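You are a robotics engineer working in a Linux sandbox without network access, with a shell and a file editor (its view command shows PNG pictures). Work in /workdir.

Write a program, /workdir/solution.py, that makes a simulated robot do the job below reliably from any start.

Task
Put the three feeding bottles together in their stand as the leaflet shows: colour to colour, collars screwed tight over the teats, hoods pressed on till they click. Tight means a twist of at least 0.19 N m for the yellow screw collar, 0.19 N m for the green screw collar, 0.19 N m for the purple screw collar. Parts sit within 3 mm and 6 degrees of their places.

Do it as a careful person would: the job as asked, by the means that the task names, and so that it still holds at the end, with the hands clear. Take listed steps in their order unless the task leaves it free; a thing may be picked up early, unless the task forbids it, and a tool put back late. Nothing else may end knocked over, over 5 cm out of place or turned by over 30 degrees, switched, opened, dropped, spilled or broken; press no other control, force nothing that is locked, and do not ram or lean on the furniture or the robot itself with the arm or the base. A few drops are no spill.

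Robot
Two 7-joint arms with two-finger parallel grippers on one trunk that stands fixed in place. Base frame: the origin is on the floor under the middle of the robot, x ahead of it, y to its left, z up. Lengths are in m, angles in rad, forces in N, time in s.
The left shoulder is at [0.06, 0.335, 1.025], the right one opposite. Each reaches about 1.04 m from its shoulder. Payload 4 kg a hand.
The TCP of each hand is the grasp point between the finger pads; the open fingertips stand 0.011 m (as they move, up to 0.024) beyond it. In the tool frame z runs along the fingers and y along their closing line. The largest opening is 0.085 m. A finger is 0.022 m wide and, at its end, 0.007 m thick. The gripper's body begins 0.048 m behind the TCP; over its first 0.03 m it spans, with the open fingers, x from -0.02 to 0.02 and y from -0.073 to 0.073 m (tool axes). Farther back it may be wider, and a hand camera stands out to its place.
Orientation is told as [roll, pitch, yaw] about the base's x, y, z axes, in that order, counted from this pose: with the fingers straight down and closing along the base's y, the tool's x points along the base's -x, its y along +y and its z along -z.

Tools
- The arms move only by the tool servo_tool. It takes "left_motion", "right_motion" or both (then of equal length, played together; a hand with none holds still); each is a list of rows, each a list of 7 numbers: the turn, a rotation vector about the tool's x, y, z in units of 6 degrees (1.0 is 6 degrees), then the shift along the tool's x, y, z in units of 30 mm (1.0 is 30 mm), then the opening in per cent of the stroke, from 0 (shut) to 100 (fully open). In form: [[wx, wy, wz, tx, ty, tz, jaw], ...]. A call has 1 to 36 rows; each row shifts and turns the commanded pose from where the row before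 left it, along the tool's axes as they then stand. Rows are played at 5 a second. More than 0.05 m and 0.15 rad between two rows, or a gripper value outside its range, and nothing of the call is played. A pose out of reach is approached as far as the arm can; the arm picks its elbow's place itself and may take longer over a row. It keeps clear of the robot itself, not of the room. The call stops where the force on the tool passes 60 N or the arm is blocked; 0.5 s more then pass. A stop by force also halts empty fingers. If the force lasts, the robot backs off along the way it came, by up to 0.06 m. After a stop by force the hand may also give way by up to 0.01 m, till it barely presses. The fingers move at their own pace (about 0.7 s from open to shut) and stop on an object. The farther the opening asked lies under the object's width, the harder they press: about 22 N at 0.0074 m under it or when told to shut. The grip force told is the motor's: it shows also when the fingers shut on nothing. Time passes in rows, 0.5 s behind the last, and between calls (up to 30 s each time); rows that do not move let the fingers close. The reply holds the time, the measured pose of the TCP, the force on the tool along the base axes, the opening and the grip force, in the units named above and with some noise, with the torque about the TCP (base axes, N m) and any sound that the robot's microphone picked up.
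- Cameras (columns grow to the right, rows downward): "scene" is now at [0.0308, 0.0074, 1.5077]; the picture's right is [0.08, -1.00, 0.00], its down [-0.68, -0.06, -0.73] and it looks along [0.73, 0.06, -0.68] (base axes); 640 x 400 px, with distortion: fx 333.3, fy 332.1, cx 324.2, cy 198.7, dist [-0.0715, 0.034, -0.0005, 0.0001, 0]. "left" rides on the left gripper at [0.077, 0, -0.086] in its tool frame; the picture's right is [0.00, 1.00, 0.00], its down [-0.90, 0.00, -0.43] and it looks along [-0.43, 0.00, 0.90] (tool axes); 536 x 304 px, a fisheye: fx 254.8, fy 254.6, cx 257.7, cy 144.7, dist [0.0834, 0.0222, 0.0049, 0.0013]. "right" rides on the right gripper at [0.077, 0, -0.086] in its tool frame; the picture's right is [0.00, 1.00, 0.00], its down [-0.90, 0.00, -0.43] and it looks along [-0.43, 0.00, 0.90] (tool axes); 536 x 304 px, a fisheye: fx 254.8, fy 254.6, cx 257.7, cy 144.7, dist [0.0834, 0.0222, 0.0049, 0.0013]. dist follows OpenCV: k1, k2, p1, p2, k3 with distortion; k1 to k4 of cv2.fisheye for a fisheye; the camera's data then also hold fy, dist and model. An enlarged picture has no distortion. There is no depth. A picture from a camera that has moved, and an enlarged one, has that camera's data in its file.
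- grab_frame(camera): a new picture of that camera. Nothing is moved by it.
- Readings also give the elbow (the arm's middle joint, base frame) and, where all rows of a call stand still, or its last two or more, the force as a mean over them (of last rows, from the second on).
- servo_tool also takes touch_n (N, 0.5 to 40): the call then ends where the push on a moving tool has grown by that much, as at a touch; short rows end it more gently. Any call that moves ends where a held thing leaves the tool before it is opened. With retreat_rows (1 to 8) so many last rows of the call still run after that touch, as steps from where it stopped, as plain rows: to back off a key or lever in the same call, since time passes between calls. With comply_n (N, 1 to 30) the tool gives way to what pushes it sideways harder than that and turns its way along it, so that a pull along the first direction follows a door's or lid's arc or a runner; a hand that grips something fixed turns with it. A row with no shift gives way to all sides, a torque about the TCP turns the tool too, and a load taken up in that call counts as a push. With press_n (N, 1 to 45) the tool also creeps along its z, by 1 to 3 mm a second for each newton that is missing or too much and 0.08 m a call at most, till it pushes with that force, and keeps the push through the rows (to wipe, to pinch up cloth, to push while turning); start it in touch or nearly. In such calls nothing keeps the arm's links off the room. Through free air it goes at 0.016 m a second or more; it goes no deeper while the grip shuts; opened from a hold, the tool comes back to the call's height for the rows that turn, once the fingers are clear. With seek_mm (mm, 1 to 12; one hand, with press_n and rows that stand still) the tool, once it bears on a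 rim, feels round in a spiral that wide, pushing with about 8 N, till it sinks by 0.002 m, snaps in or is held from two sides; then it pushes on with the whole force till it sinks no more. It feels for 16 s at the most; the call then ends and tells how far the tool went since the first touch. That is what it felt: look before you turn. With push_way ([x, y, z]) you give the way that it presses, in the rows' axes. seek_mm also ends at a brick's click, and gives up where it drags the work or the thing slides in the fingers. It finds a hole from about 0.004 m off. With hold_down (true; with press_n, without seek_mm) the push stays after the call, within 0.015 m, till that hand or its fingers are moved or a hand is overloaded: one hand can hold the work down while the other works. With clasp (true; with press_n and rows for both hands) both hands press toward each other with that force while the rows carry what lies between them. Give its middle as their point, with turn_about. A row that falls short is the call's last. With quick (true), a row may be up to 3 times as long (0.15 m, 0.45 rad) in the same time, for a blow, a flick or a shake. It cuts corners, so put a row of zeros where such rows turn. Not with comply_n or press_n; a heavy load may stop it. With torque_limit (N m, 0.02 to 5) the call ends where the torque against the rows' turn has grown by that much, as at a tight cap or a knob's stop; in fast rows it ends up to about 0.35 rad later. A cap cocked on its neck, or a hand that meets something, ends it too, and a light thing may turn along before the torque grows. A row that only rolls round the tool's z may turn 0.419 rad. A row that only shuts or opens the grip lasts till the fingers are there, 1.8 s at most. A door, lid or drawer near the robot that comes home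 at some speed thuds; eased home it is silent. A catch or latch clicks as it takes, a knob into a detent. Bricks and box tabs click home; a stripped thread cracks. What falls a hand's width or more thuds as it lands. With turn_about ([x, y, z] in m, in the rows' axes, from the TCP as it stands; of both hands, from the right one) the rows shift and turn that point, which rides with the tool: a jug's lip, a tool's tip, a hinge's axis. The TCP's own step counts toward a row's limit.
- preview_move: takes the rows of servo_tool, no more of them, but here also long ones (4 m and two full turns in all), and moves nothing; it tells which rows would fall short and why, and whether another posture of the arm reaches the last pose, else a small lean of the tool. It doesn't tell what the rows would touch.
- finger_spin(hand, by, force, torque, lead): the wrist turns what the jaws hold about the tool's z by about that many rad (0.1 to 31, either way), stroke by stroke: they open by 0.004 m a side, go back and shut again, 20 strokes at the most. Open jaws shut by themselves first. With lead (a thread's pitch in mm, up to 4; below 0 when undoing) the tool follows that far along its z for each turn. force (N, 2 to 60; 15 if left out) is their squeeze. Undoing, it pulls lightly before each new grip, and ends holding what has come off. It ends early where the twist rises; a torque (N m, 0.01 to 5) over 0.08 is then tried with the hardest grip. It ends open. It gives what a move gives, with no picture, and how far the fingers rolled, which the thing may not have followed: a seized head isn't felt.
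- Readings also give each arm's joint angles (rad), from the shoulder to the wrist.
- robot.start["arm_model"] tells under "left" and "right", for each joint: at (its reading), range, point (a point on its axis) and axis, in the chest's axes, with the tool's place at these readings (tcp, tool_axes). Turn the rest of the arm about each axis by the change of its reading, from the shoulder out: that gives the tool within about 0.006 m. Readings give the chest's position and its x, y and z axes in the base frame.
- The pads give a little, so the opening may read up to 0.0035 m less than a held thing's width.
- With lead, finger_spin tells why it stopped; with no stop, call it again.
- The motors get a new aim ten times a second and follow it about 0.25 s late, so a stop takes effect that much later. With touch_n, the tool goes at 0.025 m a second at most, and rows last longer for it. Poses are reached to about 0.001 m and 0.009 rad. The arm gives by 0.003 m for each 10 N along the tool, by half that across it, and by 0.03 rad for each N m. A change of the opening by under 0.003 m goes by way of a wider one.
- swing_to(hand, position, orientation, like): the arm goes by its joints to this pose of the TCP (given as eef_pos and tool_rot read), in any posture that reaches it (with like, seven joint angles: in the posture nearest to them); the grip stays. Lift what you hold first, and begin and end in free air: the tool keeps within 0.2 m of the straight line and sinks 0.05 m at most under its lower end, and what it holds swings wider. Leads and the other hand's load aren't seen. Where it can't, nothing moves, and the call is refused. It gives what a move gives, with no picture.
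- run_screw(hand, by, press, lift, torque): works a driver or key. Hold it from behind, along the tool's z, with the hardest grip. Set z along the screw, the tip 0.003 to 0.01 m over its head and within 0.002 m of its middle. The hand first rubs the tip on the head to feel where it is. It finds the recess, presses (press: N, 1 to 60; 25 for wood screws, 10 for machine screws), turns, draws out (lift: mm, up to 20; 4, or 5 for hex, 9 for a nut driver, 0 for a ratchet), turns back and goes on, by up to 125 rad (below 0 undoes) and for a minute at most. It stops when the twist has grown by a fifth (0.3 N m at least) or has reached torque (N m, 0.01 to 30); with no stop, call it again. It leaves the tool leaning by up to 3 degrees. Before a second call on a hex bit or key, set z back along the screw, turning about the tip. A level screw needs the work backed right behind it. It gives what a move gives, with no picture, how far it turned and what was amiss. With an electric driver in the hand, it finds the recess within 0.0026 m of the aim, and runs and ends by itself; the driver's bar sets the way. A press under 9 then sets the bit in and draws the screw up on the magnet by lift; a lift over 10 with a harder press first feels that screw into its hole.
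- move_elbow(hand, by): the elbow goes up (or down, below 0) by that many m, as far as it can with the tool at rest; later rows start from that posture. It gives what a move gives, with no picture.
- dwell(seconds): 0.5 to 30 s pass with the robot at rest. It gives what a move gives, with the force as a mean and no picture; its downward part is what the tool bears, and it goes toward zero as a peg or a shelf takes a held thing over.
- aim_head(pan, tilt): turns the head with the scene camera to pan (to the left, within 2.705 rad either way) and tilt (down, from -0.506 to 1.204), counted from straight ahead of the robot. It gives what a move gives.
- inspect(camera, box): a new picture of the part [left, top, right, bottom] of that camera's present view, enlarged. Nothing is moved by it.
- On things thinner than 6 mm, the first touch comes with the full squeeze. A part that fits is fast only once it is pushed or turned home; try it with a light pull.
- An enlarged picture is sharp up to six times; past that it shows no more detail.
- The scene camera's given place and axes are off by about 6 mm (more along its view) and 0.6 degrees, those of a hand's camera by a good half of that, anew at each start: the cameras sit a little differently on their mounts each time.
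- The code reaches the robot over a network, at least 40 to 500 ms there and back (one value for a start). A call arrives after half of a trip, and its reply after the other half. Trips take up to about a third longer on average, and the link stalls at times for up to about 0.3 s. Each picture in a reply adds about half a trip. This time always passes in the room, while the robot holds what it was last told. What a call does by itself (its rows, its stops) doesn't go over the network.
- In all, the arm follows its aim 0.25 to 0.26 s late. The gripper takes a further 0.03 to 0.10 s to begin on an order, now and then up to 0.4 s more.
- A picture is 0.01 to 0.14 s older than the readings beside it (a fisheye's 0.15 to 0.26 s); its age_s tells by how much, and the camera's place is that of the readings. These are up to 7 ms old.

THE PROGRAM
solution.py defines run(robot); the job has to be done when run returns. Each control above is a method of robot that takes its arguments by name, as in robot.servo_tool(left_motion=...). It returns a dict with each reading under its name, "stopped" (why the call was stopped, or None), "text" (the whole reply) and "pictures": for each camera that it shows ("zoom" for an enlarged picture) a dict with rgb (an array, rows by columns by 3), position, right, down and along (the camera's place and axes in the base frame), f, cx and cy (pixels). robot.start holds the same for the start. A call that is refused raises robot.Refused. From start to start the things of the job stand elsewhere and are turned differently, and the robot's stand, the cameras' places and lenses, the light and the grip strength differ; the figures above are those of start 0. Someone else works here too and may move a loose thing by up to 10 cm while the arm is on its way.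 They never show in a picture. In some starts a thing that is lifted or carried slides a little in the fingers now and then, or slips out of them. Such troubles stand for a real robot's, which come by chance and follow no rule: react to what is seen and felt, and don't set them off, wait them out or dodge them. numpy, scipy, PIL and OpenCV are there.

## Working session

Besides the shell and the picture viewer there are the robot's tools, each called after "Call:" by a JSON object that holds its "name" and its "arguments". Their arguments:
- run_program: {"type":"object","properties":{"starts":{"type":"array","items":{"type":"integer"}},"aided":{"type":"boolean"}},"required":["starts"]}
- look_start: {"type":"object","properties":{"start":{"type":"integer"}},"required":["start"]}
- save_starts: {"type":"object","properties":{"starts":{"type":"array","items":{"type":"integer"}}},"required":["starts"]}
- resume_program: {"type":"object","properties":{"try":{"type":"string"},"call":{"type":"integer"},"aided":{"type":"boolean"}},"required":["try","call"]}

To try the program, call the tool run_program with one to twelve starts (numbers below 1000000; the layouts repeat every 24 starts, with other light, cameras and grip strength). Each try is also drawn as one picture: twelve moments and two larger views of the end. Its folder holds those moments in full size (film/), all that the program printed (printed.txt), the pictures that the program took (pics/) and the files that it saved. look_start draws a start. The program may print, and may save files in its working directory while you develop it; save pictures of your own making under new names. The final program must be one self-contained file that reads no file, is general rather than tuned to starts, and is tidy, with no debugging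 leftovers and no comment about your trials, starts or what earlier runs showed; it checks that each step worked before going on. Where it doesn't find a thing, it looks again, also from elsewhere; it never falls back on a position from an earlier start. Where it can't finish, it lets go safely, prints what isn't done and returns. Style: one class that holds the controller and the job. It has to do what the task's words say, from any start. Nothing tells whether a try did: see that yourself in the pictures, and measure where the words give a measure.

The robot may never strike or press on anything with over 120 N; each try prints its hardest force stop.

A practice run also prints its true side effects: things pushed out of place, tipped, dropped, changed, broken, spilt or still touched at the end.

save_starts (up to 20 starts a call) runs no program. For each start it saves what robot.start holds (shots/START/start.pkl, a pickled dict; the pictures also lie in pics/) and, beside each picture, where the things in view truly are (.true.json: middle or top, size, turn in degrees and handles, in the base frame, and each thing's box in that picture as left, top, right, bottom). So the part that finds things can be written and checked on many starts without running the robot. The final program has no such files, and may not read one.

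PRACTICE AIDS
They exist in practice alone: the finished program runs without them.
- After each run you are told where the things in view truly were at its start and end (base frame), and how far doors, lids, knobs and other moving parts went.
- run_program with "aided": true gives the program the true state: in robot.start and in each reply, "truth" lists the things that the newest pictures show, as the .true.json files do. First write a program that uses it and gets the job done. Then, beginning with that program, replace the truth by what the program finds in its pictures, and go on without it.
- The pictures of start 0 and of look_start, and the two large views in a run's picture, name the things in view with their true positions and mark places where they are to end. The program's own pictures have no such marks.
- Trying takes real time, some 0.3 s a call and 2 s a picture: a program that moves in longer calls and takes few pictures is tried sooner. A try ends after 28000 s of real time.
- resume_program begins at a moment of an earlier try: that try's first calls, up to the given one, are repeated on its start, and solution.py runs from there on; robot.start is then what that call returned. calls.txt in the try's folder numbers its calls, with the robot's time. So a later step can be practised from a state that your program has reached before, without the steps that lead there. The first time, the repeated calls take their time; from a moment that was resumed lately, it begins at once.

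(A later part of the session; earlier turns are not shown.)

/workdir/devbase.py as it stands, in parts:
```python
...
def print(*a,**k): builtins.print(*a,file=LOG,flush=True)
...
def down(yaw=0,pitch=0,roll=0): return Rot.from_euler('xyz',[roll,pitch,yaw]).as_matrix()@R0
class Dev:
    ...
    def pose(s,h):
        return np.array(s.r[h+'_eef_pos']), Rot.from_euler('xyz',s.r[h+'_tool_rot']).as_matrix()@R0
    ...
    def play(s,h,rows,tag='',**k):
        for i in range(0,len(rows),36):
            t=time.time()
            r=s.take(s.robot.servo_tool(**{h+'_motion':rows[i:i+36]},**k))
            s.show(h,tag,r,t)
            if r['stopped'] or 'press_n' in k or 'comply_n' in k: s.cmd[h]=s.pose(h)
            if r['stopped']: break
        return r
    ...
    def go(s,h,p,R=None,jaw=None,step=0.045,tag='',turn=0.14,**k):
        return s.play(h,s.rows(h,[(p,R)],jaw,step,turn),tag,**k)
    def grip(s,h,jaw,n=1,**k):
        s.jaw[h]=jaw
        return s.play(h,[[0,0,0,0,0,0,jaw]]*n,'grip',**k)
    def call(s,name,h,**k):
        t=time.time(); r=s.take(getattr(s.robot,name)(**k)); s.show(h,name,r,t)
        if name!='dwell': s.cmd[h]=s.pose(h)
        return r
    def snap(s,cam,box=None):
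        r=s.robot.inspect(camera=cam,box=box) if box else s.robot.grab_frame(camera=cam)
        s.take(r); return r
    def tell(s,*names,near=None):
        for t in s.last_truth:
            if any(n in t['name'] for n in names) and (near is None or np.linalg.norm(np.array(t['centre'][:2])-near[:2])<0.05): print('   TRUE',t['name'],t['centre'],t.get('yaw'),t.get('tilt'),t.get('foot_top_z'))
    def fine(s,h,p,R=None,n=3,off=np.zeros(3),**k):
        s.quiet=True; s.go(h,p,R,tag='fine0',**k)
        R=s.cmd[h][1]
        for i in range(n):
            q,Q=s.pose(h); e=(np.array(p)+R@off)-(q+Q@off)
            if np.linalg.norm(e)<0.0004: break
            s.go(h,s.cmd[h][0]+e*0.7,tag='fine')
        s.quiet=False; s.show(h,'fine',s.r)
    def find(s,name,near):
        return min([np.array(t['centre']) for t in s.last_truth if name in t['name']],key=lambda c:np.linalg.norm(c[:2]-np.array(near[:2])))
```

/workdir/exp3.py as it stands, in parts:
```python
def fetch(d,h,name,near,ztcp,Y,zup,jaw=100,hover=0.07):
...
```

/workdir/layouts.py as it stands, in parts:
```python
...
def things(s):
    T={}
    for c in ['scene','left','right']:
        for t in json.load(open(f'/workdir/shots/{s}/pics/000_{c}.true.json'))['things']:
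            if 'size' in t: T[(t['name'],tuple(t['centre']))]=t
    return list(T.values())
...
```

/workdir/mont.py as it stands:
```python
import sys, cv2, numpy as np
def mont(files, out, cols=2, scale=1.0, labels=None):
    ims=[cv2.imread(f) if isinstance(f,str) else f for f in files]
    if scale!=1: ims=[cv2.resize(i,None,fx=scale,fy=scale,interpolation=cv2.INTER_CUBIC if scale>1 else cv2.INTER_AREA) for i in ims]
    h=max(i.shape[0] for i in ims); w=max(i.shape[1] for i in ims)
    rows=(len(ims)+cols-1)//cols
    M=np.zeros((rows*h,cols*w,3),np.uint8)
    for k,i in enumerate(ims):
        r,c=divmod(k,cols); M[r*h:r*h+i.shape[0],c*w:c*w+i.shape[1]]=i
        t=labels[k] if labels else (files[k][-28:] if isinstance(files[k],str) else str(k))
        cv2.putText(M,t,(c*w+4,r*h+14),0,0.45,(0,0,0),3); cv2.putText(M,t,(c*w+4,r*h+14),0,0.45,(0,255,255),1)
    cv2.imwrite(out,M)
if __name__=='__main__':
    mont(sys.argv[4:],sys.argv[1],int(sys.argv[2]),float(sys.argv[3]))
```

```bash
cd /workdir; R=$(ls -d runs/* | tail -1); cat $R/log.txt; ls $R/pics/*.png | xargs -n1 basename | tr '\n' ' '; tail -1 $R/calls.txt
```

```text
[0.8] left up [0.4294, 0.1658, 1.0997] [0.0, 0.0, 0.0] F [-0.5, 0.5, 0.1] T [-0.05, -0.02, -0.02] o 0.0849 g 0.0 j7 2.594  [] 
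[2.6] left over [0.6414, 0.2506, 1.0999] [-0.003, 0.005, 0.3] F [-0.4, -1.6, 0.2] T [0.07, -0.02, -0.03] o 0.0849 g 0.1 j7 2.604  [] 
[5.0] left hover [0.642, 0.2521, 1.0587] [-0.002, 0.002, 0.298] F [0.5, 0.4, 0.0] T [-0.02, 0.04, 0.0] o 0.0849 g 0.0 j7 2.585  [] 
[11.0] left fine [0.6395, 0.251, 0.9865] [-0.002, 0.0, 0.298] F [0.6, -0.3, -0.5] T [-0.02, 0.03, 0.0] o 0.0849 g 0.0 j7 2.552  [] 
[12.7] left grip [0.6397, 0.2507, 0.9873] [-0.002, 0.0, 0.298] F [-0.2, 1.1, 0.1] T [-0.01, 0.0, -0.02] o 0.0563 g 21.5 j7 2.553  [] 
[13.7] left up [0.6393, 0.2498, 1.0489] [-0.002, 0.002, 0.298] F [-0.1, -0.5, -1.2] T [0.04, 0.02, -0.02] o 0.0563 g 22.0 j7 2.573  [] 
   in hand [-0.0008  0.      0.0289]
[15.4] left  [0.6088, 0.0384, 1.0488] [0.002, 0.0, 0.3] F [-0.1, 1.2, -1.1] T [-0.05, 0.01, 0.04] o 0.0563 g 21.4 j7 2.251  [] 
[18.0] left fine [0.6104, 0.0401, 1.02] [-0.002, 0.001, 0.299] F [0.3, -0.4, -1.2] T [0.03, 0.01, -0.02] o 0.0563 g 21.5 j7 2.241  [] 
   TRUE green feeding bottle [0.611, 0.04, 0.991] -92.0 0 [0.936, 1.045]
[37.0] left seek [0.6083, 0.0424, 0.9907] [-0.018, 0.004, 0.318] F [-3.1, -6.9, 8.6] T [-0.26, 0.05, 0.05] o 0.0552 g 20.6 j7 2.21  ['the left tool went since the first touch: [-0.0013, 0.0024, -0.0006]'] 
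   TRUE bottle stand [0.607, 0.04, 0.915] -90.0 0 [0.9, 0.93]
   TRUE green feeding bottle [0.608, 0.042, 0.963] -85.0 3 [0.907, 1.019]
[38.3] left twist [0.6086, 0.0425, 0.991] [-0.021, -0.004, 0.382] F [0.7, 1.1, -1.4] T [-0.02, 0.02, 0.01] o 0.0552 g 20.5 j7 2.147 stopped in row 3 (left hand): the torque grew by the amount asked; the commanded pose is n [] 
   TRUE bottle stand [0.607, 0.04, 0.915] -90.0 0 [0.9, 0.93]
   TRUE green feeding bottle [0.609, 0.042, 0.963] -82.0 3 [0.907, 1.019]
[40.6] left press [0.6076, 0.0408, 0.989] [-0.024, -0.009, 0.379] F [-2.5, 0.7, 13.7] T [0.28, 0.09, -0.02] o 0.0552 g 20.7 j7 2.143  [] 
[41.7] left twist [0.6084, 0.0409, 0.9891] [-0.007, 0.0, 0.304] F [-2.7, 1.0, 12.7] T [0.07, -0.06, 0.01] o 0.0552 g 20.5 j7 2.218  [] 
   TRUE bottle stand [0.607, 0.04, 0.915] -90.0 0 [0.9, 0.93]
   TRUE green feeding bottle [0.608, 0.041, 0.962] -85.0 1 [0.908, 1.017]
[43.2] left grip [0.6089, 0.0406, 0.989] [-0.007, 0.0, 0.302] F [0.5, 0.0, 0.3] T [-0.02, -0.01, 0.02] o 0.0725 g 0.0 j7 2.218  [] 
[44.4] left up [0.611, 0.041, 1.0713] [0.002, 0.007, 0.302] F [-0.6, -0.9, -0.7] T [0.05, -0.01, 0.01] o 0.0725 g 0.0 j7 2.276  [] 
   TRUE bottle stand [0.607, 0.04, 0.915] -90.0 0 [0.9, 0.93]
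   TRUE green feeding bottle [0.607, 0.041, 0.962] -86.0 0 [0.908, 1.016]
[46.1] left up [0.6124, 0.041, 1.0987] [0.003, 0.005, 0.302] F [-0.4, 0.4, -0.1] T [-0.02, 0.0, -0.01] o 0.0593 g 0.2 j7 2.351  [] 
[48.0] left over [0.5239, 0.1369, 1.0993] [-0.002, 0.001, 0.302] F [-0.2, 0.5, 0.3] T [-0.01, -0.01, -0.01] o 0.0595 g 0.0 j7 2.41  [] 
[52.5] left hover [0.5209, 0.1363, 1.0009] [0.002, 0.004, 0.302] F [0.1, 0.2, -0.3] T [-0.04, -0.03, -0.02] o 0.0593 g 0.1 j7 2.391  [] 
[58.5] left fine [0.5221, 0.1366, 0.9321] [0.002, 0.004, 0.302] F [-0.1, -0.5, 0.0] T [0.01, 0.04, -0.06] o 0.0595 g 0.1 j7 2.391  [] 
[59.6] left grip [0.5222, 0.1355, 0.932] [0.002, 0.004, 0.302] F [0.3, 0.2, 0.2] T [0.03, 0.03, -0.02] o 0.0322 g 22.1 j7 2.389  [] 
[61.1] left up [0.5244, 0.1364, 1.0667] [0.002, 0.005, 0.302] F [0.0, -0.4, -0.9] T [0.0, 0.0, 0.02] o 0.0322 g 21.4 j7 2.398  [] 
   in hand [ 0.0005 -0.0003  0.0097]
[62.7] left  [0.6101, 0.0429, 1.0679] [0.002, 0.004, 0.3] F [1.3, -0.3, -0.4] T [-0.03, 0.01, 0.01] o 0.0322 g 21.7 j7 2.332  [] 
[65.9] left fine [0.6061, 0.0406, 1.0502] [0.002, 0.003, 0.302] F [-0.4, 0.6, -0.8] T [0.02, -0.01, -0.01] o 0.0322 g 22.5 j7 2.318  [] 
   TRUE green feeding bottle [0.607, 0.041, 0.962] -86.0 0 [0.908, 1.016]
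   TRUE wide teat [0.606, 0.04, 1.04] -69.0 2 [1.018, 1.063]
[67.6] left in [0.6052, 0.0402, 1.0442] [0.002, 0.003, 0.302] F [0.6, -0.3, 0.9] T [0.03, 0.05, 0.06] o 0.0322 g 21.8 j7 2.314 stopped in row 5 (left hand): the force on the tool changed by as much as was asked; the c [] 
   TRUE green feeding bottle [0.607, 0.041, 0.962] -86.0 0 [0.908, 1.017]
   TRUE wide teat [0.605, 0.04, 1.035] -69.0 2 [1.012, 1.057]
[69.1] left grip [0.6052, 0.0402, 1.0441] [0.002, 0.003, 0.302] F [0.4, 0.5, -0.1] T [0.02, 0.01, 0.0] o 0.0722 g 0.1 j7 2.316  [] 
[70.2] left up [0.6062, 0.0412, 1.0898] [-0.002, 0.002, 0.302] F [0.2, -0.9, -0.7] T [0.0, 0.0, 0.0] o 0.0722 g 0.0 j7 2.33  [] 
   TRUE green feeding bottle [0.607, 0.041, 0.962] -86.0 0 [0.908, 1.016]
   TRUE wide teat [0.606, 0.041, 1.034] -69.0 0 [1.012, 1.056]
[72.6] left  [0.4498, 0.3009, 1.1199] [-0.003, 0.002, 0.302] F [-0.1, -0.5, 0.6] T [0.06, 0.0, -0.02] o 0.0722 g 0.2 j7 2.744  [] 
[74.3] right  [0.4514, -0.1003, 1.1208] [-0.001, 0.003, 0.601] F [-0.9, -0.8, 0.9] T [0.06, 0.01, -0.02] o 0.0855 g 0.0 j7 2.8  [] 
every row is in reach
000_left.png 000_right.png 000_scene.png 004_zoom.png 013_left.png 019_left.png 022_left.png 024_left.png 027_left.png 031_zoom.png 036_zoom.png 044_left.png 051_left.png 053_left.png 057_zoom.png 51 74.4 s preview_move
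```

```bash
cd /workdir; python3 - <<'E'
s=open('exp3.py').read()
open('fetch.py','w').write(s[:s.index('def run')])
E
cat > exp4.py <<'E'
def run(robot):
    d=Dev(robot); L='left'; R='right'
    d.snap('scene')
    T=dict(d.truth); H=np.array([0.607,0.041]); Y=down(0.9)
    off=fetch(d,R,'purple screw',[0.581,-0.211],0.927,Y,1.10)
    d.go(R,[0.56,-0.04,1.10],Y)
    d.go(R,[*H,1.085],Y)
    d.snap(R); d.tell('screw','teat','green feed',near=H)
    d.fine(R,[*H,1.05],Y,off=off*[1,1,0]+[0,0,0.02],touch_n=4)
    d.snap(R); d.tell('screw','teat','green feed',near=H)
    p=d.cmd[R][0]
    d.go(R,[p[0],p[1],1.015],Y,tag='in',touch_n=4,step=0.003)
    d.snap(R); d.tell('screw','teat','green feed','stand',near=H)
    d.snap(R,[170,100,350,280])
    for i in range(3):
        d.call('finger_spin',R,hand=R,by=3.0,lead=3,torque=0.25,force=20)
        d.snap(R); d.tell('screw','teat','green feed','stand',near=H)
    d.snap('scene',[280,130,400,230])
E
cat devbase.py fetch.py exp4.py > solution.py
```

```text
(no output)
```

Call:
{"name": "resume_program", "arguments": {"try": "006_start0", "call": 50, "aided": true}}

```text
start 0: the program ran to its end; ended at 121 s after 30 calls; force stops 0; side effects: fb purple collar on the floor; picture: runs/007_start0/film.png
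truly, at the start (base frame, m): bottle stand middle [0.61, 0.04, 0.915], turned -90.0 degrees; yellow feeding bottle middle [0.734, 0.355, 0.954], turned 73.0 degrees; wide teat middle [0.544, 0.412, 0.926], turned 15.0 degrees; green feeding bottle middle [0.64, 0.251, 0.958], turned -92.0 degrees; wide teat middle [0.543, 0.327, 0.926], turned 164.0 degrees; purple feeding bottle middle [0.624, 0.418, 0.958], turned -93.0 degrees; wide teat middle [0.522, 0.136, 0.922], turned -69.0 degrees; yellow screw collar middle [0.575, -0.336, 0.914], turned -89.0 degrees; yellow bottle hood middle [0.705, 0.151, 0.923], turned 87.0 degrees; green screw collar middle [0.715, 0.017, 0.91], turned -174.0 degrees; green bottle hood middle [0.663, -0.148, 0.927], turned -167.0 degrees; purple screw collar middle [0.581, -0.211, 0.914], turned 169.0 degrees; purple bottle hood middle [0.663, -0.335, 0.927], turned -89.0 degrees; collar tray middle [0.618, -0.249, 0.906], turned -89.0 degrees; bottle tray middle [0.599, 0.338, 0.906], turned -92.0 degrees; clear feeding bottle middle [0.795, 0.26, 0.975], turned -90.0 degrees
truly, at the end (base frame, m): bottle stand middle [0.606, 0.044, 0.915], turned -90.0 degrees; yellow feeding bottle middle [0.734, 0.355, 0.954], turned 73.0 degrees; wide teat middle [0.544, 0.412, 0.926], turned 15.0 degrees; green feeding bottle middle [0.615, 0.049, 0.971], turned -49.0 degrees; wide teat middle [0.543, 0.327, 0.926], turned 164.0 degrees; purple feeding bottle middle [0.624, 0.418, 0.958], turned -93.0 degrees; wide teat middle [0.522, 0.136, 0.922], turned -69.0 degrees; yellow screw collar middle [0.577, -0.337, 0.914], turned -89.0 degrees; yellow bottle hood middle [0.705, 0.151, 0.923], turned 87.0 degrees; green screw collar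 middle [0.715, 0.017, 0.91], turned -174.0 degrees; green bottle hood middle [0.664, -0.148, 0.927], turned -166.0 degrees; purple screw collar middle [-1.004, 0.214, 0.028], turned 4.0 degrees; purple bottle hood middle [0.666, -0.336, 0.927], turned -89.0 degrees; probe thermometer middle [0.786, 0.046, 0.908], turned -84.0 degrees; probe thermometer power button middle [0.777, 0.128, 0.917], slid to -0.0 (shut 0.0, open 0.002); open baby bottle middle [0.875, 0.115, 0.975], turned -90.0 degrees
truly, parts that move: formula water dispenser amount dial turns from 0 (shut) to 110 (open) degrees: 0 at the start, 0 to 0 on the way, 0 at the end; probe thermometer power button slides from 0 (shut) to 2 (open) mm: -0 at the start, -0 to -0 on the way, -0 at the end
```

```bash
cd /workdir; R=$(ls -d runs/* | tail -1); cat $R/log.txt; ls $R/pics/*.png | xargs -n1 basename | tr '\n' ' '; tail -1 $R/calls.txt
```

```text
[81.8] right up [0.4509, -0.0993, 1.1005] [-0.003, 0.002, 0.597] F [1.1, 0.5, 0.3] T [0.01, 0.03, 0.01] o 0.0855 g 0.1 j7 2.782  [] 
[83.6] right over [0.5625, -0.1954, 1.0968] [0.001, -0.006, 0.859] F [0.4, -0.2, 0.6] T [0.02, 0.01, -0.02] o 0.0855 g 0.0 j7 3.063  ['right hand out of reach, approached as far as the arm can: row 4 (row 4: joint 6, 7 at its end (1 is at the shoulder); short by 0.022 m and 0.035 rad)'] 
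[88.3] right hover [0.5628, -0.1973, 0.9968] [0.0, -0.006, 0.859] F [0.0, 0.5, 0.0] T [-0.01, 0.01, 0.02] o 0.0855 g 0.1 j7 2.96  [] 
[95.0] right fine [0.5804, -0.2099, 0.9269] [-0.007, -0.005, 0.857] F [0.1, -0.4, 0.5] T [0.01, -0.05, 0.0] o 0.0854 g 0.1 j7 2.964  [] 
[96.4] right grip [0.58, -0.2086, 0.928] [-0.004, -0.005, 0.859] F [-0.4, 0.9, 3.1] T [0.06, 0.06, 0.0] o 0.0209 g 22.3 j7 2.965  [] 
[97.6] right up [0.5798, -0.2088, 1.0489] [0.0, -0.005, 0.883] F [1.8, -1.0, -1.0] T [-0.04, 0.03, -0.03] o 0.0209 g 21.8 j7 3.058  ['right hand out of reach, approached as far as the arm can: row 3 (row 3: joint 6, 7 at its end (1 is at the shoulder); short by 0.006 m and 0.0 rad)'] 
   in hand [ 0.0006  0.0005 -0.0031]
[99.2] right  [0.5624, -0.0384, 1.0513] [-0.004, -0.005, 0.881] F [0.1, -0.3, -0.4] T [0.04, 0.02, 0.01] o 0.0209 g 21.9 j7 2.971  [] 
[100.6] right  [0.586, 0.0051, 1.0409] [-0.002, -0.005, 0.883] F [-0.6, -0.3, -0.2] T [-0.01, -0.03, -0.03] o 0.0209 g 21.7 j7 3.061  ['right hand out of reach, approached as far as the arm can: row 2 (row 2: joint 6, 7 at its end (1 is at the shoulder); short by 0.011 m and 0.0 rad)'] 
   TRUE green feeding bottle [0.6, 0.044, 0.97] -52.0 10 [0.911, 1.029]
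   TRUE purple screw collar [0.586, 0.004, 1.045] -130.0 89 [1.006, 1.083]
[105.3] right fine [0.5924, 0.0187, 1.0303] [-0.005, -0.019, 0.876] F [0.8, -2.1, 0.8] T [-0.03, 0.01, -0.05] o 0.0209 g 21.3 j7 3.063  ['right hand out of reach, approached as far as the arm can: row 1 (row 1: joint 6, 7 at its end (1 is at the shoulder); short by 0.023 m and 0.0 rad)'] 
   TRUE green feeding bottle [0.602, 0.053, 0.971] -51.0 14 [0.91, 1.032]
   TRUE purple screw collar [0.591, 0.018, 1.034] -131.0 89 [0.995, 1.073]
[106.8] right in [0.5916, 0.0185, 1.0289] [-0.007, -0.024, 0.873] F [-0.4, -2.7, 0.6] T [0.01, 0.0, -0.04] o 0.0209 g 21.5 j7 3.042 stopped in row 4 (right hand): the force on the tool changed by as much as was asked; the  [] 
   TRUE bottle stand [0.606, 0.044, 0.915] -90.0 0 [0.9, 0.93]
   TRUE green feeding bottle [0.602, 0.053, 0.971] -51.0 14 [0.91, 1.032]
   TRUE purple screw collar [0.591, 0.018, 1.033] -132.0 89 [0.993, 1.072]
[115.8] right finger_spin [0.5914, 0.0258, 1.0304] [0.007, 0.017, -2.122] F [0.1, 0.8, -0.2] T [-0.02, 0.01, -0.01] o 0.0322 g 0.0 j7 0.26  ['heard: thud', 'fingers rolled: 3.002', 'strokes: 2'] 
   TRUE bottle stand [0.606, 0.044, 0.915] -90.0 0 [0.9, 0.93]
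   TRUE green feeding bottle [0.615, 0.049, 0.971] -49.0 15 [0.911, 1.032]
[118.4] right finger_spin [0.5914, 0.0258, 1.0304] [0.007, 0.017, -2.122] F [-0.2, 0.2, 0.1] T [-0.02, 0.01, 0.04] o 0.0002 g 15.9 j7 0.26 the jaws are shut, and hold nothing ['fingers rolled: 0.0', 'strokes: 0', 'stopped: the jaws are shut, and hold nothing'] 
   TRUE bottle stand [0.606, 0.044, 0.915] -90.0 0 [0.9, 0.93]
   TRUE green feeding bottle [0.615, 0.049, 0.971] -49.0 15 [0.911, 1.032]
[120.6] right finger_spin [0.5914, 0.0258, 1.0304] [0.007, 0.017, -2.122] F [-0.4, -0.5, 0.1] T [0.01, -0.01, 0.0] o 0.0002 g 15.6 j7 0.26 the jaws are shut, and hold nothing ['fingers rolled: 0.0', 'strokes: 0', 'stopped: the jaws are shut, and hold nothing'] 
   TRUE bottle stand [0.606, 0.044, 0.915] -90.0 0 [0.9, 0.93]
   TRUE green feeding bottle [0.615, 0.049, 0.971] -49.0 15 [0.911, 1.032]
062_scene.png 067_zoom.png 075_right.png 079_right.png 084_right.png 087_right.png 088_zoom.png 091_right.png 093_right.png 095_right.png 096_zoom.png 80 120.9 s inspect
```

```bash
cd /workdir; R=$(ls -d runs/* | tail -1); python3 - <<E
import cv2
from mont import mont
f=['$R/pics/'+n for n in ['067_zoom.png','075_right.png','079_right.png']]+['runs/006_start0/pics/'+n for n in ['057_zoom.png','044_left.png','053_left.png']]
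mont([cv2.resize(cv2.imread(x),None,fx=304/cv2.imread(x).shape[0],fy=304/cv2.imread(x).shape[0]) for x in f],'view/b.png',3)
E
```

```text
(no output)
```

View /workdir/view/b.png

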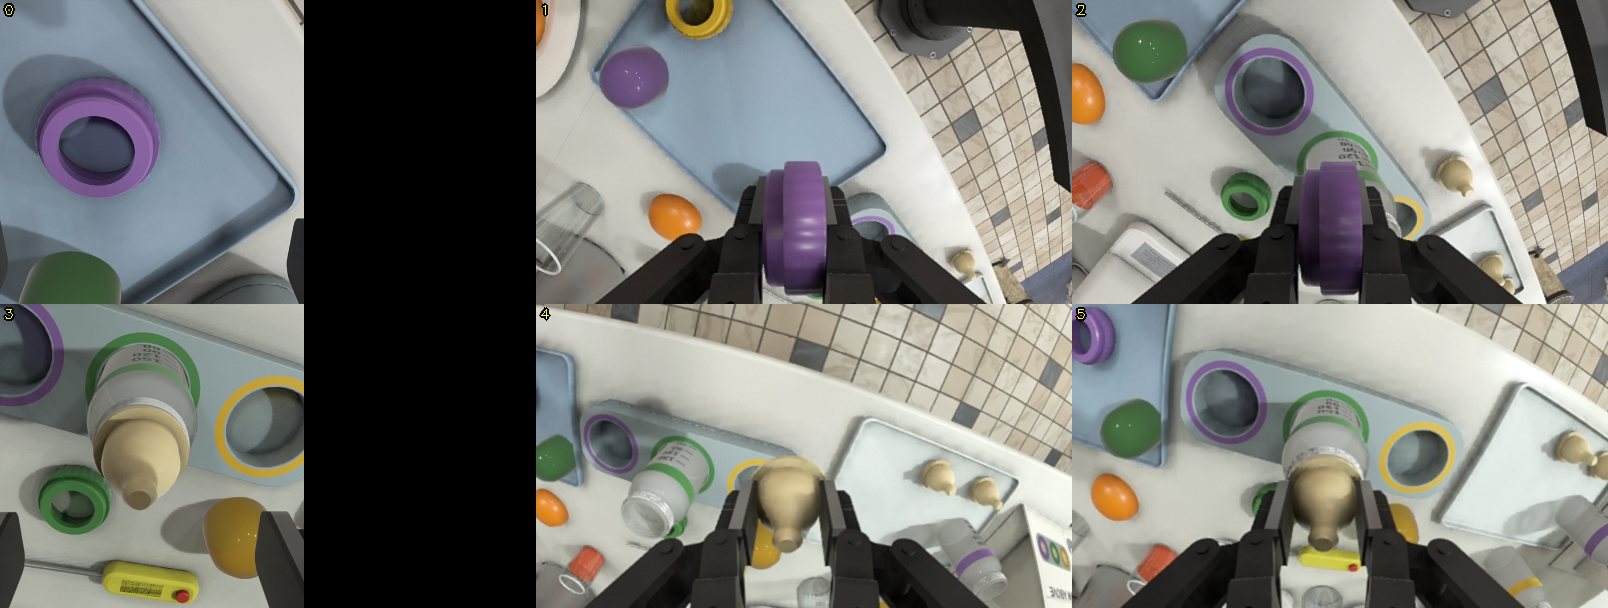

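```bash
cd /workdir; python3 -c "
from layouts import things
for t in things(8): print(t['name'],t['centre'])" | grep -E "green|teat|stand"
python3 - <<'E'
s=open('/workdir/devbase.py').read()
s=s.replace("if r['stopped'] or 'press_n' in k","if r['stopped'] or 'out of reach' in r['text'] or 'press_n' in k")
open('/workdir/devbase.py','w').write(s)
s=open('/workdir/fetch.py').read()
s=s.replace("1.10","1.08")
open('/workdir/fetch.py','w').write(s)
E
cat > exp5.py <<'E'
def run(robot):
    d=Dev(robot); L='left'; R='right'
    T=dict(d.truth); Y=down(0.3); H=np.array(T['bottle stand']['centre'][:2]); t0=d.find('teat',[0.55,0.27])
    d.go(R,[0.42,-0.25,1.12],down(-0.3))
    off=fetch(d,L,'green feeding',T['green feeding bottle']['centre'],0.987,Y,1.05)
    d.go(L,[*H,1.05])
    d.fine(L,[*H,1.02],Y,off=off*[1,1,0]+[0,0,0.083])
    d.snap(L); d.tell('green feeding','stand')
    p=d.cmd[L][0]
    d.go(L,[p[0],p[1],0.98],Y,tag='in',touch_n=5,step=0.005,comply_n=2)
    d.snap(L); d.tell('green feeding','stand')
    d.go(L,d.cmd[L][0],down(0.9),tag='twist',torque_limit=0.3,turn=0.05)
    d.snap(L); d.tell('green feeding','stand')
    d.go(L,d.cmd[L][0],down(0.3),tag='twist',torque_limit=0.3,turn=0.05)
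    d.snap(L); d.tell('green feeding','stand')
    d.grip(L,85)
    d.go(L,[*H,1.08],Y,tag='up'); d.cmd[L]=d.pose(L)
    d.snap(L,[170,60,350,240]); d.tell('green feeding','stand')
    H=d.find('green feeding',H)[:2]
    off=fetch(d,L,'teat',t0,0.934,Y,1.07,jaw=70)
    d.go(L,[*H,1.07])
    d.fine(L,[*H,1.055],Y,off=off*[1,1,0]+[0,0,0.03])
    p=d.cmd[L][0]
    d.go(L,[p[0],p[1],1.025],Y,tag='in',touch_n=3,step=0.003)
    d.grip(L,85)
    d.go(L,[*H,1.10],Y,tag='up')
    d.snap(L,[170,60,350,240]); d.tell('teat','green feed',near=H)
    d.go(L,[0.42,0.3,1.12],Y)
    Y=down(-0.3)
    off=fetch(d,R,'green screw',T['green screw collar']['centre'],0.927,Y,1.095)
    d.go(R,[*H,1.095],Y)
    d.snap(R); d.tell('screw','teat','green feed',near=H)
    d.fine(R,[*H,1.06],Y,off=off*[1,1,0]+[0,0,0.02],touch_n=4)
    d.snap(R); d.tell('screw','teat','green feed',near=H)
    p=d.cmd[R][0]
    d.go(R,[p[0],p[1],1.015],Y,tag='in',touch_n=4,step=0.003)
    d.snap(R); d.tell('screw','teat','green feed','stand',near=H)
    d.snap(R,[170,100,350,280])
    for i in range(3):
        d.call('finger_spin',R,hand=R,by=3.0,lead=3,torque=0.25,force=20)
        d.snap(R); d.tell('screw','teat','green feed','stand',near=H)
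E
cat devbase.py fetch.py exp5.py > solution.py
```

```text
bottle stand [0.523, 0.028, 0.915]
wide teat [0.48, 0.548, 0.922]
green feeding bottle [0.604, 0.311, 0.958]
wide teat [0.506, 0.399, 0.926]
wide teat [0.529, 0.273, 0.926]
green screw collar [0.514, -0.166, 0.914]
green bottle hood [0.591, -0.242, 0.927]
```

Call:
{"name": "run_program", "arguments": {"starts": [8], "aided": true}}

```text
start 8: the program ran to its end; ended at 95 s after 75 calls; force stops 0; side effects: none; picture: runs/008_start8/film.png
truly, at the start (base frame, m): bottle stand middle [0.523, 0.028, 0.915], turned -89.0 degrees; yellow feeding bottle middle [0.684, 0.381, 0.954], turned 83.0 degrees; wide teat middle [0.48, 0.548, 0.922], turned 33.0 degrees; green feeding bottle middle [0.604, 0.311, 0.958], turned -107.0 degrees; wide teat middle [0.506, 0.399, 0.926], turned -139.0 degrees; purple feeding bottle middle [0.602, 0.418, 0.958], turned -70.0 degrees; wide teat middle [0.529, 0.273, 0.926], turned 8.0 degrees; yellow screw collar middle [0.53, -0.344, 0.914], turned 81.0 degrees; yellow bottle hood middle [0.637, 0.015, 0.923], turned -40.0 degrees; green screw collar middle [0.514, -0.166, 0.914], turned -90.0 degrees; green bottle hood middle [0.591, -0.242, 0.927], turned -105.0 degrees; purple screw collar middle [0.514, -0.252, 0.914], turned -90.0 degrees; purple bottle hood middle [0.602, -0.338, 0.927], turned -90.0 degrees; collar tray middle [0.558, -0.252, 0.906], turned -90.0 degrees; bottle tray middle [0.558, 0.332, 0.906], turned -90.0 degrees; squeezed orange peel middle [0.735, -0.2, 0.913], turned -90.0 degrees
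truly, at the end (base frame, m): bottle stand middle [0.523, 0.028, 0.915], turned -89.0 degrees; yellow feeding bottle middle [0.684, 0.381, 0.954], turned 83.0 degrees; wide teat middle [0.48, 0.548, 0.922], turned 33.0 degrees; green feeding bottle middle [0.506, 0.041, 0.97], turned -109.0 degrees; wide teat middle [0.506, 0.399, 0.926], turned -139.0 degrees; purple feeding bottle middle [0.602, 0.418, 0.958], turned -70.0 degrees; wide teat middle [0.476, 0.066, 1.033], turned 18.0 degrees; yellow screw collar middle [0.53, -0.344, 0.914], turned 81.0 degrees; yellow bottle hood middle [0.637, 0.015, 0.923], turned -40.0 degrees; green screw collar middle [0.578, -0.039, 0.927], turned -50.0 degrees; green bottle hood middle [0.591, -0.242, 0.927], turned -105.0 degrees; purple screw collar middle [0.514, -0.252, 0.914], turned -90.0 degrees; purple bottle hood middle [0.602, -0.338, 0.927], turned -90.0 degrees; bottle tray middle [0.558, 0.332, 0.906], turned -90.0 degrees; probe thermometer middle [0.736, 0.046, 0.908], turned -84.0 degrees; probe thermometer power button middle [0.727, 0.128, 0.917], slid to -0.0 (shut 0.0, open 0.002)
truly, parts that move: probe thermometer power button slides from 0 (shut) to 2 (open) mm: -0 at the start, -0 to -0 on the way, -0 at the end
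```

```bash
cd /workdir; R=$(ls -d runs/* | tail -1); grep -vE "left (up|over|hover)" $R/log.txt; ls $R/pics/*.png | xargs -n1 basename | tr '\n' ' '; tail -12 $R/calls.txt
```

```text
[1.2] right  [0.42, -0.25, 1.12] [0.004, -0.002, -0.304] F [-0.3, -0.8, 0.4] T [-0.01, -0.02, 0.03] o 0.085 g 0.1 j7 2.548  [] 
[12.3] left fine [0.6034, 0.3107, 0.9879] [0.002, 0.004, 0.3] F [0.1, 0.1, -0.3] T [-0.02, 0.01, 0.03] o 0.0854 g 0.2 j7 2.683  [] 
[14.0] left grip [0.6034, 0.3107, 0.9874] [0.002, 0.004, 0.3] F [0.3, 0.5, 0.1] T [0.0, 0.04, 0.0] o 0.0555 g 30.9 j7 2.683  [] 
   in hand [-0.0011 -0.0004  0.0294]
[17.0] left  [0.5238, 0.0272, 1.0495] [0.004, 0.002, 0.302] F [0.3, -0.3, -1.4] T [-0.04, 0.05, -0.01] o 0.0555 g 30.4 j7 2.143  [] 
[20.1] left fine [0.5235, 0.0284, 1.0206] [0.0, 0.004, 0.3] F [0.0, -0.3, 0.7] T [-0.04, 0.02, -0.02] o 0.0555 g 30.8 j7 2.136  [] 
   TRUE bottle stand [0.523, 0.028, 0.915] -89.0 0 [0.9, 0.93]
   TRUE green feeding bottle [0.524, 0.029, 0.991] -107.0 0 [0.937, 1.045]
[21.6] left in [0.5228, 0.0281, 1.0112] [0.0, 0.004, 0.3] F [-0.7, -0.2, 0.7] T [0.0, 0.03, -0.04] o 0.0555 g 30.7 j7 2.133 stopped in row 4 (left hand): the force on the tool changed by as much as was asked; the c [] 
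   TRUE bottle stand [0.523, 0.028, 0.915] -89.0 0 [0.9, 0.93]
   TRUE green feeding bottle [0.523, 0.028, 0.982] -107.0 0 [0.928, 1.036]
[24.8] left twist [0.5229, 0.028, 1.0116] [-0.003, -0.004, 0.901] F [1.2, -0.7, -0.3] T [-0.02, 0.02, 0.01] o 0.0555 g 30.9 j7 1.581  [] 
   TRUE bottle stand [0.523, 0.028, 0.915] -89.0 0 [0.9, 0.93]
   TRUE green feeding bottle [0.524, 0.029, 0.982] -73.0 0 [0.928, 1.036]
[28.1] left twist [0.5228, 0.0283, 1.0116] [0.0, -0.003, 0.304] F [-0.3, -0.7, 0.4] T [0.01, 0.02, 0.01] o 0.0555 g 31.1 j7 2.121  [] 
   TRUE bottle stand [0.523, 0.028, 0.915] -89.0 0 [0.9, 0.93]
   TRUE green feeding bottle [0.524, 0.029, 0.982] -107.0 0 [0.928, 1.036]
[29.1] left grip [0.5228, 0.0283, 1.0116] [0.0, -0.003, 0.304] F [0.2, -0.7, -0.2] T [0.01, -0.01, -0.01] o 0.0724 g 0.1 j7 2.121  [] 
   TRUE bottle stand [0.523, 0.028, 0.915] -89.0 0 [0.9, 0.93]
   TRUE green feeding bottle [0.51, 0.024, 0.972] -105.0 17 [0.909, 1.035]
[43.8] left fine [0.5284, 0.2725, 0.9336] [0.005, -0.002, 0.295] F [0.0, -0.2, -0.3] T [0.02, -0.01, 0.0] o 0.0595 g 0.1 j7 2.566  [] 
[45.5] left grip [0.5288, 0.2729, 0.9344] [-0.002, 0.002, 0.293] F [-0.2, -0.3, 2.1] T [0.03, -0.05, 0.0] o 0.0317 g 30.7 j7 2.576  [] 
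   in hand [-0.001  -0.0002  0.0088]
[48.7] left  [0.5094, 0.0241, 1.0707] [0.003, 0.002, 0.297] F [0.0, 0.3, 0.4] T [-0.04, 0.05, -0.02] o 0.0317 g 30.8 j7 2.117  [] 
[51.8] left fine [0.5094, 0.0238, 1.0592] [-0.01, -0.005, 0.293] F [-2.3, -1.3, 18.9] T [-0.01, 0.03, -0.01] o 0.0317 g 30.9 j7 2.117  [] 
[52.8] left in [0.5108, 0.0247, 1.0594] [-0.006, -0.003, 0.295] F [-0.8, 0.1, 1.9] T [0.04, 0.03, 0.0] o 0.0317 g 30.9 j7 2.117 stopped in row 2 (left hand): the force on the tool changed by as much as was asked; the c [] 
[53.9] left grip [0.51, 0.0256, 1.059] [0.002, 0.002, 0.295] F [-0.4, -0.3, 0.3] T [0.02, 0.02, -0.02] o 0.0731 g 0.0 j7 2.117  [] 
   TRUE green feeding bottle [0.51, 0.024, 0.972] -105.0 18 [0.908, 1.035]
   TRUE wide teat [0.479, 0.013, 1.032] -82.0 92 [1.007, 1.057]
[56.9] left  [0.4184, 0.301, 1.1218] [0.007, 0.005, 0.304] F [-0.1, 0.1, -0.2] T [0.01, 0.01, 0.06] o 0.0732 g 0.0 j7 2.712  [] 
[57.7] right up [0.4206, -0.2496, 1.0806] [0.001, -0.002, -0.302] F [0.1, 0.7, -0.3] T [0.01, 0.01, -0.01] o 0.085 g 0.1 j7 2.536  [] 
[59.0] right over [0.514, -0.1657, 1.0797] [-0.001, -0.002, -0.302] F [-1.2, 0.1, 0.2] T [0.06, -0.01, 0.01] o 0.085 g 0.0 j7 2.325  [] 
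[62.9] right hover [0.5152, -0.1661, 0.9973] [0.001, -0.004, -0.302] F [1.1, -0.5, -0.5] T [-0.03, -0.02, -0.03] o 0.085 g 0.1 j7 2.295  [] 
[68.6] right fine [0.5134, -0.1662, 0.9273] [0.001, -0.004, -0.302] F [0.1, 0.4, 0.5] T [-0.01, -0.01, -0.01] o 0.085 g 0.1 j7 2.255  [] 
[70.3] right grip [0.5134, -0.1662, 0.9276] [0.001, -0.004, -0.302] F [0.5, -0.2, -0.4] T [0.01, 0.01, 0.02] o 0.0558 g 31.0 j7 2.255  [] 
[71.7] right up [0.5132, -0.1655, 1.0958] [0.002, -0.004, -0.304] F [0.0, 0.4, -0.4] T [0.0, -0.01, 0.02] o 0.0558 g 30.8 j7 2.321  [] 
   in hand [-0.0009 -0.0003  0.0128]
[74.1] right  [0.5117, 0.0235, 1.0967] [0.002, -0.004, -0.302] F [0.4, -0.8, 1.3] T [0.03, 0.01, -0.02] o 0.0558 g 30.2 j7 2.026  [] 
   TRUE green feeding bottle [0.51, 0.024, 0.972] -105.0 18 [0.908, 1.035]
   TRUE wide teat [0.479, 0.013, 1.032] -82.0 92 [1.007, 1.057]
   TRUE green screw collar [0.512, 0.023, 1.083] -90.0 0 [1.073, 1.094]
[78.5] right fine [0.5098, 0.0241, 1.061] [0.001, -0.002, -0.304] F [-0.2, -0.7, 6.6] T [-0.12, 0.17, 0.04] o 0.055 g 29.7 j7 2.004  [] 
   TRUE green feeding bottle [0.509, 0.025, 0.971] -105.0 19 [0.908, 1.035]
   TRUE wide teat [0.477, 0.016, 1.032] -65.0 89 [1.007, 1.056]
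   TRUE green screw collar [0.511, 0.024, 1.049] -95.0 26 [1.024, 1.074]
[79.8] right in [0.5099, 0.0245, 1.0595] [0.001, -0.004, -0.302] F [-0.1, 0.5, 0.6] T [0.06, 0.04, -0.02] o 0.055 g 29.4 j7 2.002 stopped in row 3 (right hand): the force on the tool changed by as much as was asked; the  [] 
   TRUE bottle stand [0.523, 0.028, 0.915] -89.0 0 [0.9, 0.93]
   TRUE green feeding bottle [0.509, 0.025, 0.971] -105.0 19 [0.908, 1.035]
   TRUE wide teat [0.477, 0.016, 1.032] -62.0 89 [1.007, 1.057]
   TRUE green screw collar [0.511, 0.024, 1.048] -96.0 30 [1.022, 1.074]
[89.8] right finger_spin [0.508, 0.0269, 1.0594] [-0.003, 0.003, 2.979] F [0.5, -0.5, 0.8] T [0.03, -0.01, 0.02] o 0.0694 g 0.0 j7 -0.794  ['fingers rolled: 3.002', 'strokes: 2'] 
   TRUE bottle stand [0.523, 0.028, 0.915] -89.0 0 [0.9, 0.93]
   TRUE green feeding bottle [0.506, 0.041, 0.97] -109.0 32 [0.905, 1.035]
[92.5] right finger_spin [0.5081, 0.0268, 1.0596] [-0.003, 0.003, 2.979] F [0.6, -0.4, -0.9] T [0.05, -0.02, 0.03] o 0.0001 g 22.0 j7 -0.792 the jaws are shut, and hold nothing ['fingers rolled: 0.0', 'strokes: 0', 'stopped: the jaws are shut, and hold nothing'] 
   TRUE bottle stand [0.523, 0.028, 0.915] -89.0 0 [0.9, 0.93]
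   TRUE green feeding bottle [0.506, 0.041, 0.97] -109.0 32 [0.905, 1.035]
[94.7] right finger_spin [0.5081, 0.0268, 1.0596] [-0.003, 0.003, 2.979] F [-0.8, 0.2, 0.2] T [0.0, -0.01, -0.03] o 0.0001 g 22.6 j7 -0.792 the jaws are shut, and hold nothing ['fingers rolled: 0.0', 'strokes: 0', 'stopped: the jaws are shut, and hold nothing'] 
   TRUE bottle stand [0.523, 0.028, 0.915] -89.0 0 [0.9, 0.93]
   TRUE green feeding bottle [0.506, 0.041, 0.97] -109.0 32 [0.905, 1.035]
000_left.png 000_right.png 000_scene.png 006_zoom.png 014_left.png 021_left.png 023_left.png 026_left.png 028_left.png 032_zoom.png 037_zoom.png 045_left.png 056_zoom.png 062_zoom.png 070_right.png 073_right.png 078_right.png 081_right.png 082_zoom.png 085_right.png 087_right.png 089_right.png 64 77.8 s servo_tool
65 78.5 s servo_tool
66 78.6 s grab_frame
67 79.8 s servo_tool
68 79.9 s grab_frame
69 80.0 s inspect
70 89.8 s finger_spin
71 89.8 s grab_frame
72 92.5 s finger_spin
73 92.6 s grab_frame
74 94.7 s finger_spin
75 94.8 s grab_frame
```

```bash
cd /workdir; sed -n 14,26p runs/008_start8/calls.txt
cat > exp6.py <<'E'
def run(robot):
    d=Dev(robot); L='left'; R='right'; d.jaw[L]=0
    Y=down(0.3); H=np.array([0.523,0.028])
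    p=d.cmd[L][0].copy()
    for k in range(14):
        p[2]-=0.002
        d.go(L,p.copy()); 
    d.snap(L); d.tell('green feeding','stand')
    for y in (0.35,0.4,0.45,0.5,0.6,0.7,0.6,0.5,0.4,0.3):
        d.go(L,p,down(y),tag='twist',turn=0.05)
    d.snap(L); d.tell('green feeding','stand')
E
cat devbase.py fetch.py exp6.py > solution.py
```

```text
14 17.8 s servo_tool
15 18.6 s servo_tool
16 19.3 s servo_tool
17 20.1 s servo_tool
18 20.1 s grab_frame
19 21.6 s servo_tool
20 21.6 s grab_frame
21 24.8 s servo_tool
22 24.9 s grab_frame
23 28.1 s servo_tool
24 28.1 s grab_frame
25 29.1 s servo_tool
26 30.1 s servo_tool
```

Call:
{"name": "resume_program", "arguments": {"try": "008_start8", "call": 19, "aided": true}}

```text
start 8: the program ran to its end; ended at 44 s after 26 calls; force stops 0; side effects: fb green bottle is still touched; picture: runs/009_start8/film.png
truly, at the start (base frame, m): bottle stand middle [0.523, 0.028, 0.915], turned -89.0 degrees; yellow feeding bottle middle [0.684, 0.381, 0.954], turned 83.0 degrees; wide teat middle [0.48, 0.548, 0.922], turned 33.0 degrees; green feeding bottle middle [0.604, 0.311, 0.958], turned -107.0 degrees; wide teat middle [0.506, 0.399, 0.926], turned -139.0 degrees; purple feeding bottle middle [0.602, 0.418, 0.958], turned -70.0 degrees; wide teat middle [0.529, 0.273, 0.926], turned 8.0 degrees; yellow screw collar middle [0.53, -0.344, 0.914], turned 81.0 degrees; yellow bottle hood middle [0.637, 0.015, 0.923], turned -40.0 degrees; green screw collar middle [0.514, -0.166, 0.914], turned -90.0 degrees; green bottle hood middle [0.591, -0.242, 0.927], turned -105.0 degrees; purple screw collar middle [0.514, -0.252, 0.914], turned -90.0 degrees; purple bottle hood middle [0.602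, -0.338, 0.927], turned -90.0 degrees; collar tray middle [0.558, -0.252, 0.906], turned -90.0 degrees; bottle tray middle [0.558, 0.332, 0.906], turned -90.0 degrees; squeezed orange peel middle [0.735, -0.2, 0.913], turned -90.0 degrees
truly, at the end (base frame, m): bottle stand middle [0.523, 0.028, 0.915], turned -89.0 degrees; yellow feeding bottle middle [0.684, 0.381, 0.954], turned 83.0 degrees; wide teat middle [0.48, 0.548, 0.922], turned 33.0 degrees; green feeding bottle middle [0.522, 0.028, 0.962], turned -107.0 degrees; wide teat middle [0.506, 0.399, 0.926], turned -139.0 degrees; purple feeding bottle middle [0.602, 0.418, 0.958], turned -70.0 degrees; wide teat middle [0.529, 0.273, 0.926], turned 8.0 degrees; yellow screw collar middle [0.53, -0.344, 0.914], turned 81.0 degrees; yellow bottle hood middle [0.637, 0.015, 0.923], turned -40.0 degrees; green screw collar middle [0.514, -0.166, 0.914], turned -90.0 degrees; green bottle hood middle [0.591, -0.242, 0.927], turned -105.0 degrees; purple screw collar middle [0.514, -0.252, 0.914], turned -90.0 degrees; purple bottle hood middle [0.602, -0.338, 0.927], turned -90.0 degrees; probe thermometer middle [0.736, 0.046, 0.908], turned -84.0 degrees; probe thermometer power button middle [0.727, 0.128, 0.917], slid to -0.0 (shut 0.0, open 0.002); collar tray middle [0.558, -0.252, 0.906], turned -90.0 degrees
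truly, parts that move: formula water dispenser amount dial turns from 0 (shut) to 110 (open) degrees: 0 at the start, 0 to 0 on the way, 0 at the end; probe thermometer power button slides from 0 (shut) to 2 (open) mm: -0 at the start, -0 to -0 on the way, -0 at the end
```

```bash
cd /workdir; R=$(ls -d runs/* | tail -1); cat $R/log.txt;  tail -3 $R/calls.txt
```

```text
[23.7] left  [0.5225, 0.0285, 1.0111] [0.002, 0.002, 0.3] F [-0.5, -0.3, 1.9] T [0.04, 0.0, 0.01] o 0.0558 g 31.6 j7 2.133  [] 
[24.5] left  [0.5227, 0.0283, 1.0076] [0.0, 0.004, 0.3] F [0.5, 0.3, -0.6] T [0.01, -0.01, 0.01] o 0.0558 g 30.5 j7 2.135  [] 
[25.2] left  [0.5227, 0.0282, 1.005] [0.002, 0.004, 0.3] F [0.7, -0.1, 0.4] T [0.02, 0.02, -0.01] o 0.0558 g 30.4 j7 2.133  [] 
[26.1] left  [0.5227, 0.0286, 1.0044] [0.0, 0.005, 0.3] F [-1.1, -0.7, 0.6] T [-0.07, 0.08, -0.01] o 0.0558 g 30.0 j7 2.136  [] 
[26.9] left  [0.5225, 0.0284, 1.0016] [0.0, 0.004, 0.3] F [-0.8, -1.0, -0.5] T [-0.02, 0.03, 0.02] o 0.0558 g 30.7 j7 2.133  [] 
[27.7] left  [0.5226, 0.0283, 0.9991] [0.0, 0.004, 0.3] F [0.1, -0.9, 0.1] T [-0.08, -0.02, -0.02] o 0.0558 g 31.1 j7 2.131  [] 
[28.4] left  [0.5227, 0.0284, 0.9974] [0.0, 0.005, 0.3] F [-0.8, -2.1, 0.6] T [-0.08, 0.08, 0.0] o 0.0558 g 30.6 j7 2.133  [] 
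[29.2] left  [0.5226, 0.0287, 0.9949] [0.0, 0.005, 0.3] F [-0.8, -0.9, -0.1] T [-0.07, 0.06, 0.03] o 0.0558 g 31.2 j7 2.131  [] 
[30.0] left  [0.5227, 0.0285, 0.9941] [0.0, 0.004, 0.3] F [-1.1, -0.8, 0.7] T [-0.02, 0.07, 0.0] o 0.0558 g 30.5 j7 2.131  [] 
[30.7] left  [0.5227, 0.0283, 0.9915] [0.0, 0.004, 0.3] F [0.1, 0.1, 1.1] T [-0.03, -0.01, -0.01] o 0.0558 g 30.2 j7 2.129  [] 
[31.5] left  [0.5227, 0.0284, 0.9915] [0.0, 0.004, 0.3] F [-0.8, 0.4, 3.3] T [0.0, 0.04, -0.02] o 0.0558 g 30.5 j7 2.131  [] 
[32.3] left  [0.5226, 0.0283, 0.9914] [0.0, 0.002, 0.3] F [-1.5, -0.4, 6.1] T [0.02, 0.07, -0.01] o 0.0558 g 30.9 j7 2.129  [] 
[33.0] left  [0.5227, 0.0283, 0.9914] [-0.002, 0.004, 0.3] F [-1.8, -0.7, 8.7] T [0.07, 0.13, -0.02] o 0.0558 g 30.9 j7 2.129  [] 
[33.8] left  [0.5226, 0.0282, 0.9914] [0.0, 0.002, 0.3] F [-1.1, 1.1, 11.4] T [0.1, 0.17, 0.03] o 0.0558 g 30.7 j7 2.128  [] 
   TRUE bottle stand [0.523, 0.028, 0.915] -89.0 0 [0.9, 0.93]
   TRUE green feeding bottle [0.523, 0.028, 0.962] -107.0 0 [0.908, 1.016]
[34.9] left twist [0.5226, 0.0279, 0.9913] [-0.002, -0.005, 0.344] F [-1.6, 1.4, 11.0] T [-0.02, 0.23, -0.13] o 0.0558 g 30.0 j7 2.086  [] 
[35.7] left twist [0.5228, 0.0277, 0.9913] [-0.004, -0.003, 0.393] F [-1.7, 1.1, 11.1] T [0.1, 0.19, -0.11] o 0.0558 g 30.9 j7 2.042  [] 
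[36.6] left twist [0.5227, 0.028, 0.9913] [-0.005, -0.005, 0.449] F [-1.0, -0.4, 10.6] T [0.07, 0.19, -0.1] o 0.0558 g 30.6 j7 1.991  [] 
[37.6] left twist [0.5228, 0.0282, 0.9913] [-0.005, -0.005, 0.49] F [-1.4, -0.9, 11.4] T [0.1, 0.16, -0.16] o 0.0558 g 30.5 j7 1.953  [] 
[38.6] left twist [0.5227, 0.0278, 0.9913] [-0.003, -0.003, 0.592] F [-0.1, -1.0, 11.9] T [0.03, 0.07, -0.07] o 0.0558 g 31.3 j7 1.861  [] 
[39.7] left twist [0.5228, 0.0277, 0.9913] [-0.003, -0.004, 0.695] F [-0.5, -0.8, 11.9] T [0.05, 0.11, -0.12] o 0.0558 g 30.7 j7 1.766  [] 
[40.9] left twist [0.5222, 0.0275, 0.9913] [-0.007, -0.002, 0.607] F [-1.2, 0.2, 11.2] T [0.12, 0.17, 0.05] o 0.0558 g 30.8 j7 1.847  [] 
[41.8] left twist [0.5222, 0.0276, 0.9913] [-0.003, -0.002, 0.505] F [-2.2, -0.4, 12.1] T [0.15, 0.19, 0.1] o 0.0558 g 31.2 j7 1.939  [] 
[43.0] left twist [0.5219, 0.0273, 0.9913] [-0.005, -0.003, 0.409] F [-2.6, 0.6, 11.6] T [0.14, 0.19, 0.07] o 0.0558 g 30.6 j7 2.025  [] 
[44.0] left twist [0.5214, 0.0281, 0.9912] [-0.005, -0.002, 0.304] F [-3.8, -0.7, 12.1] T [0.13, 0.21, 0.06] o 0.0558 g 30.7 j7 2.119  [] 
   TRUE bottle stand [0.523, 0.028, 0.915] -89.0 0 [0.9, 0.93]
   TRUE green feeding bottle [0.522, 0.028, 0.962] -107.0 0 [0.908, 1.016]
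43 43.0 s servo_tool
44 44.0 s servo_tool
45 44.0 s grab_frame
```

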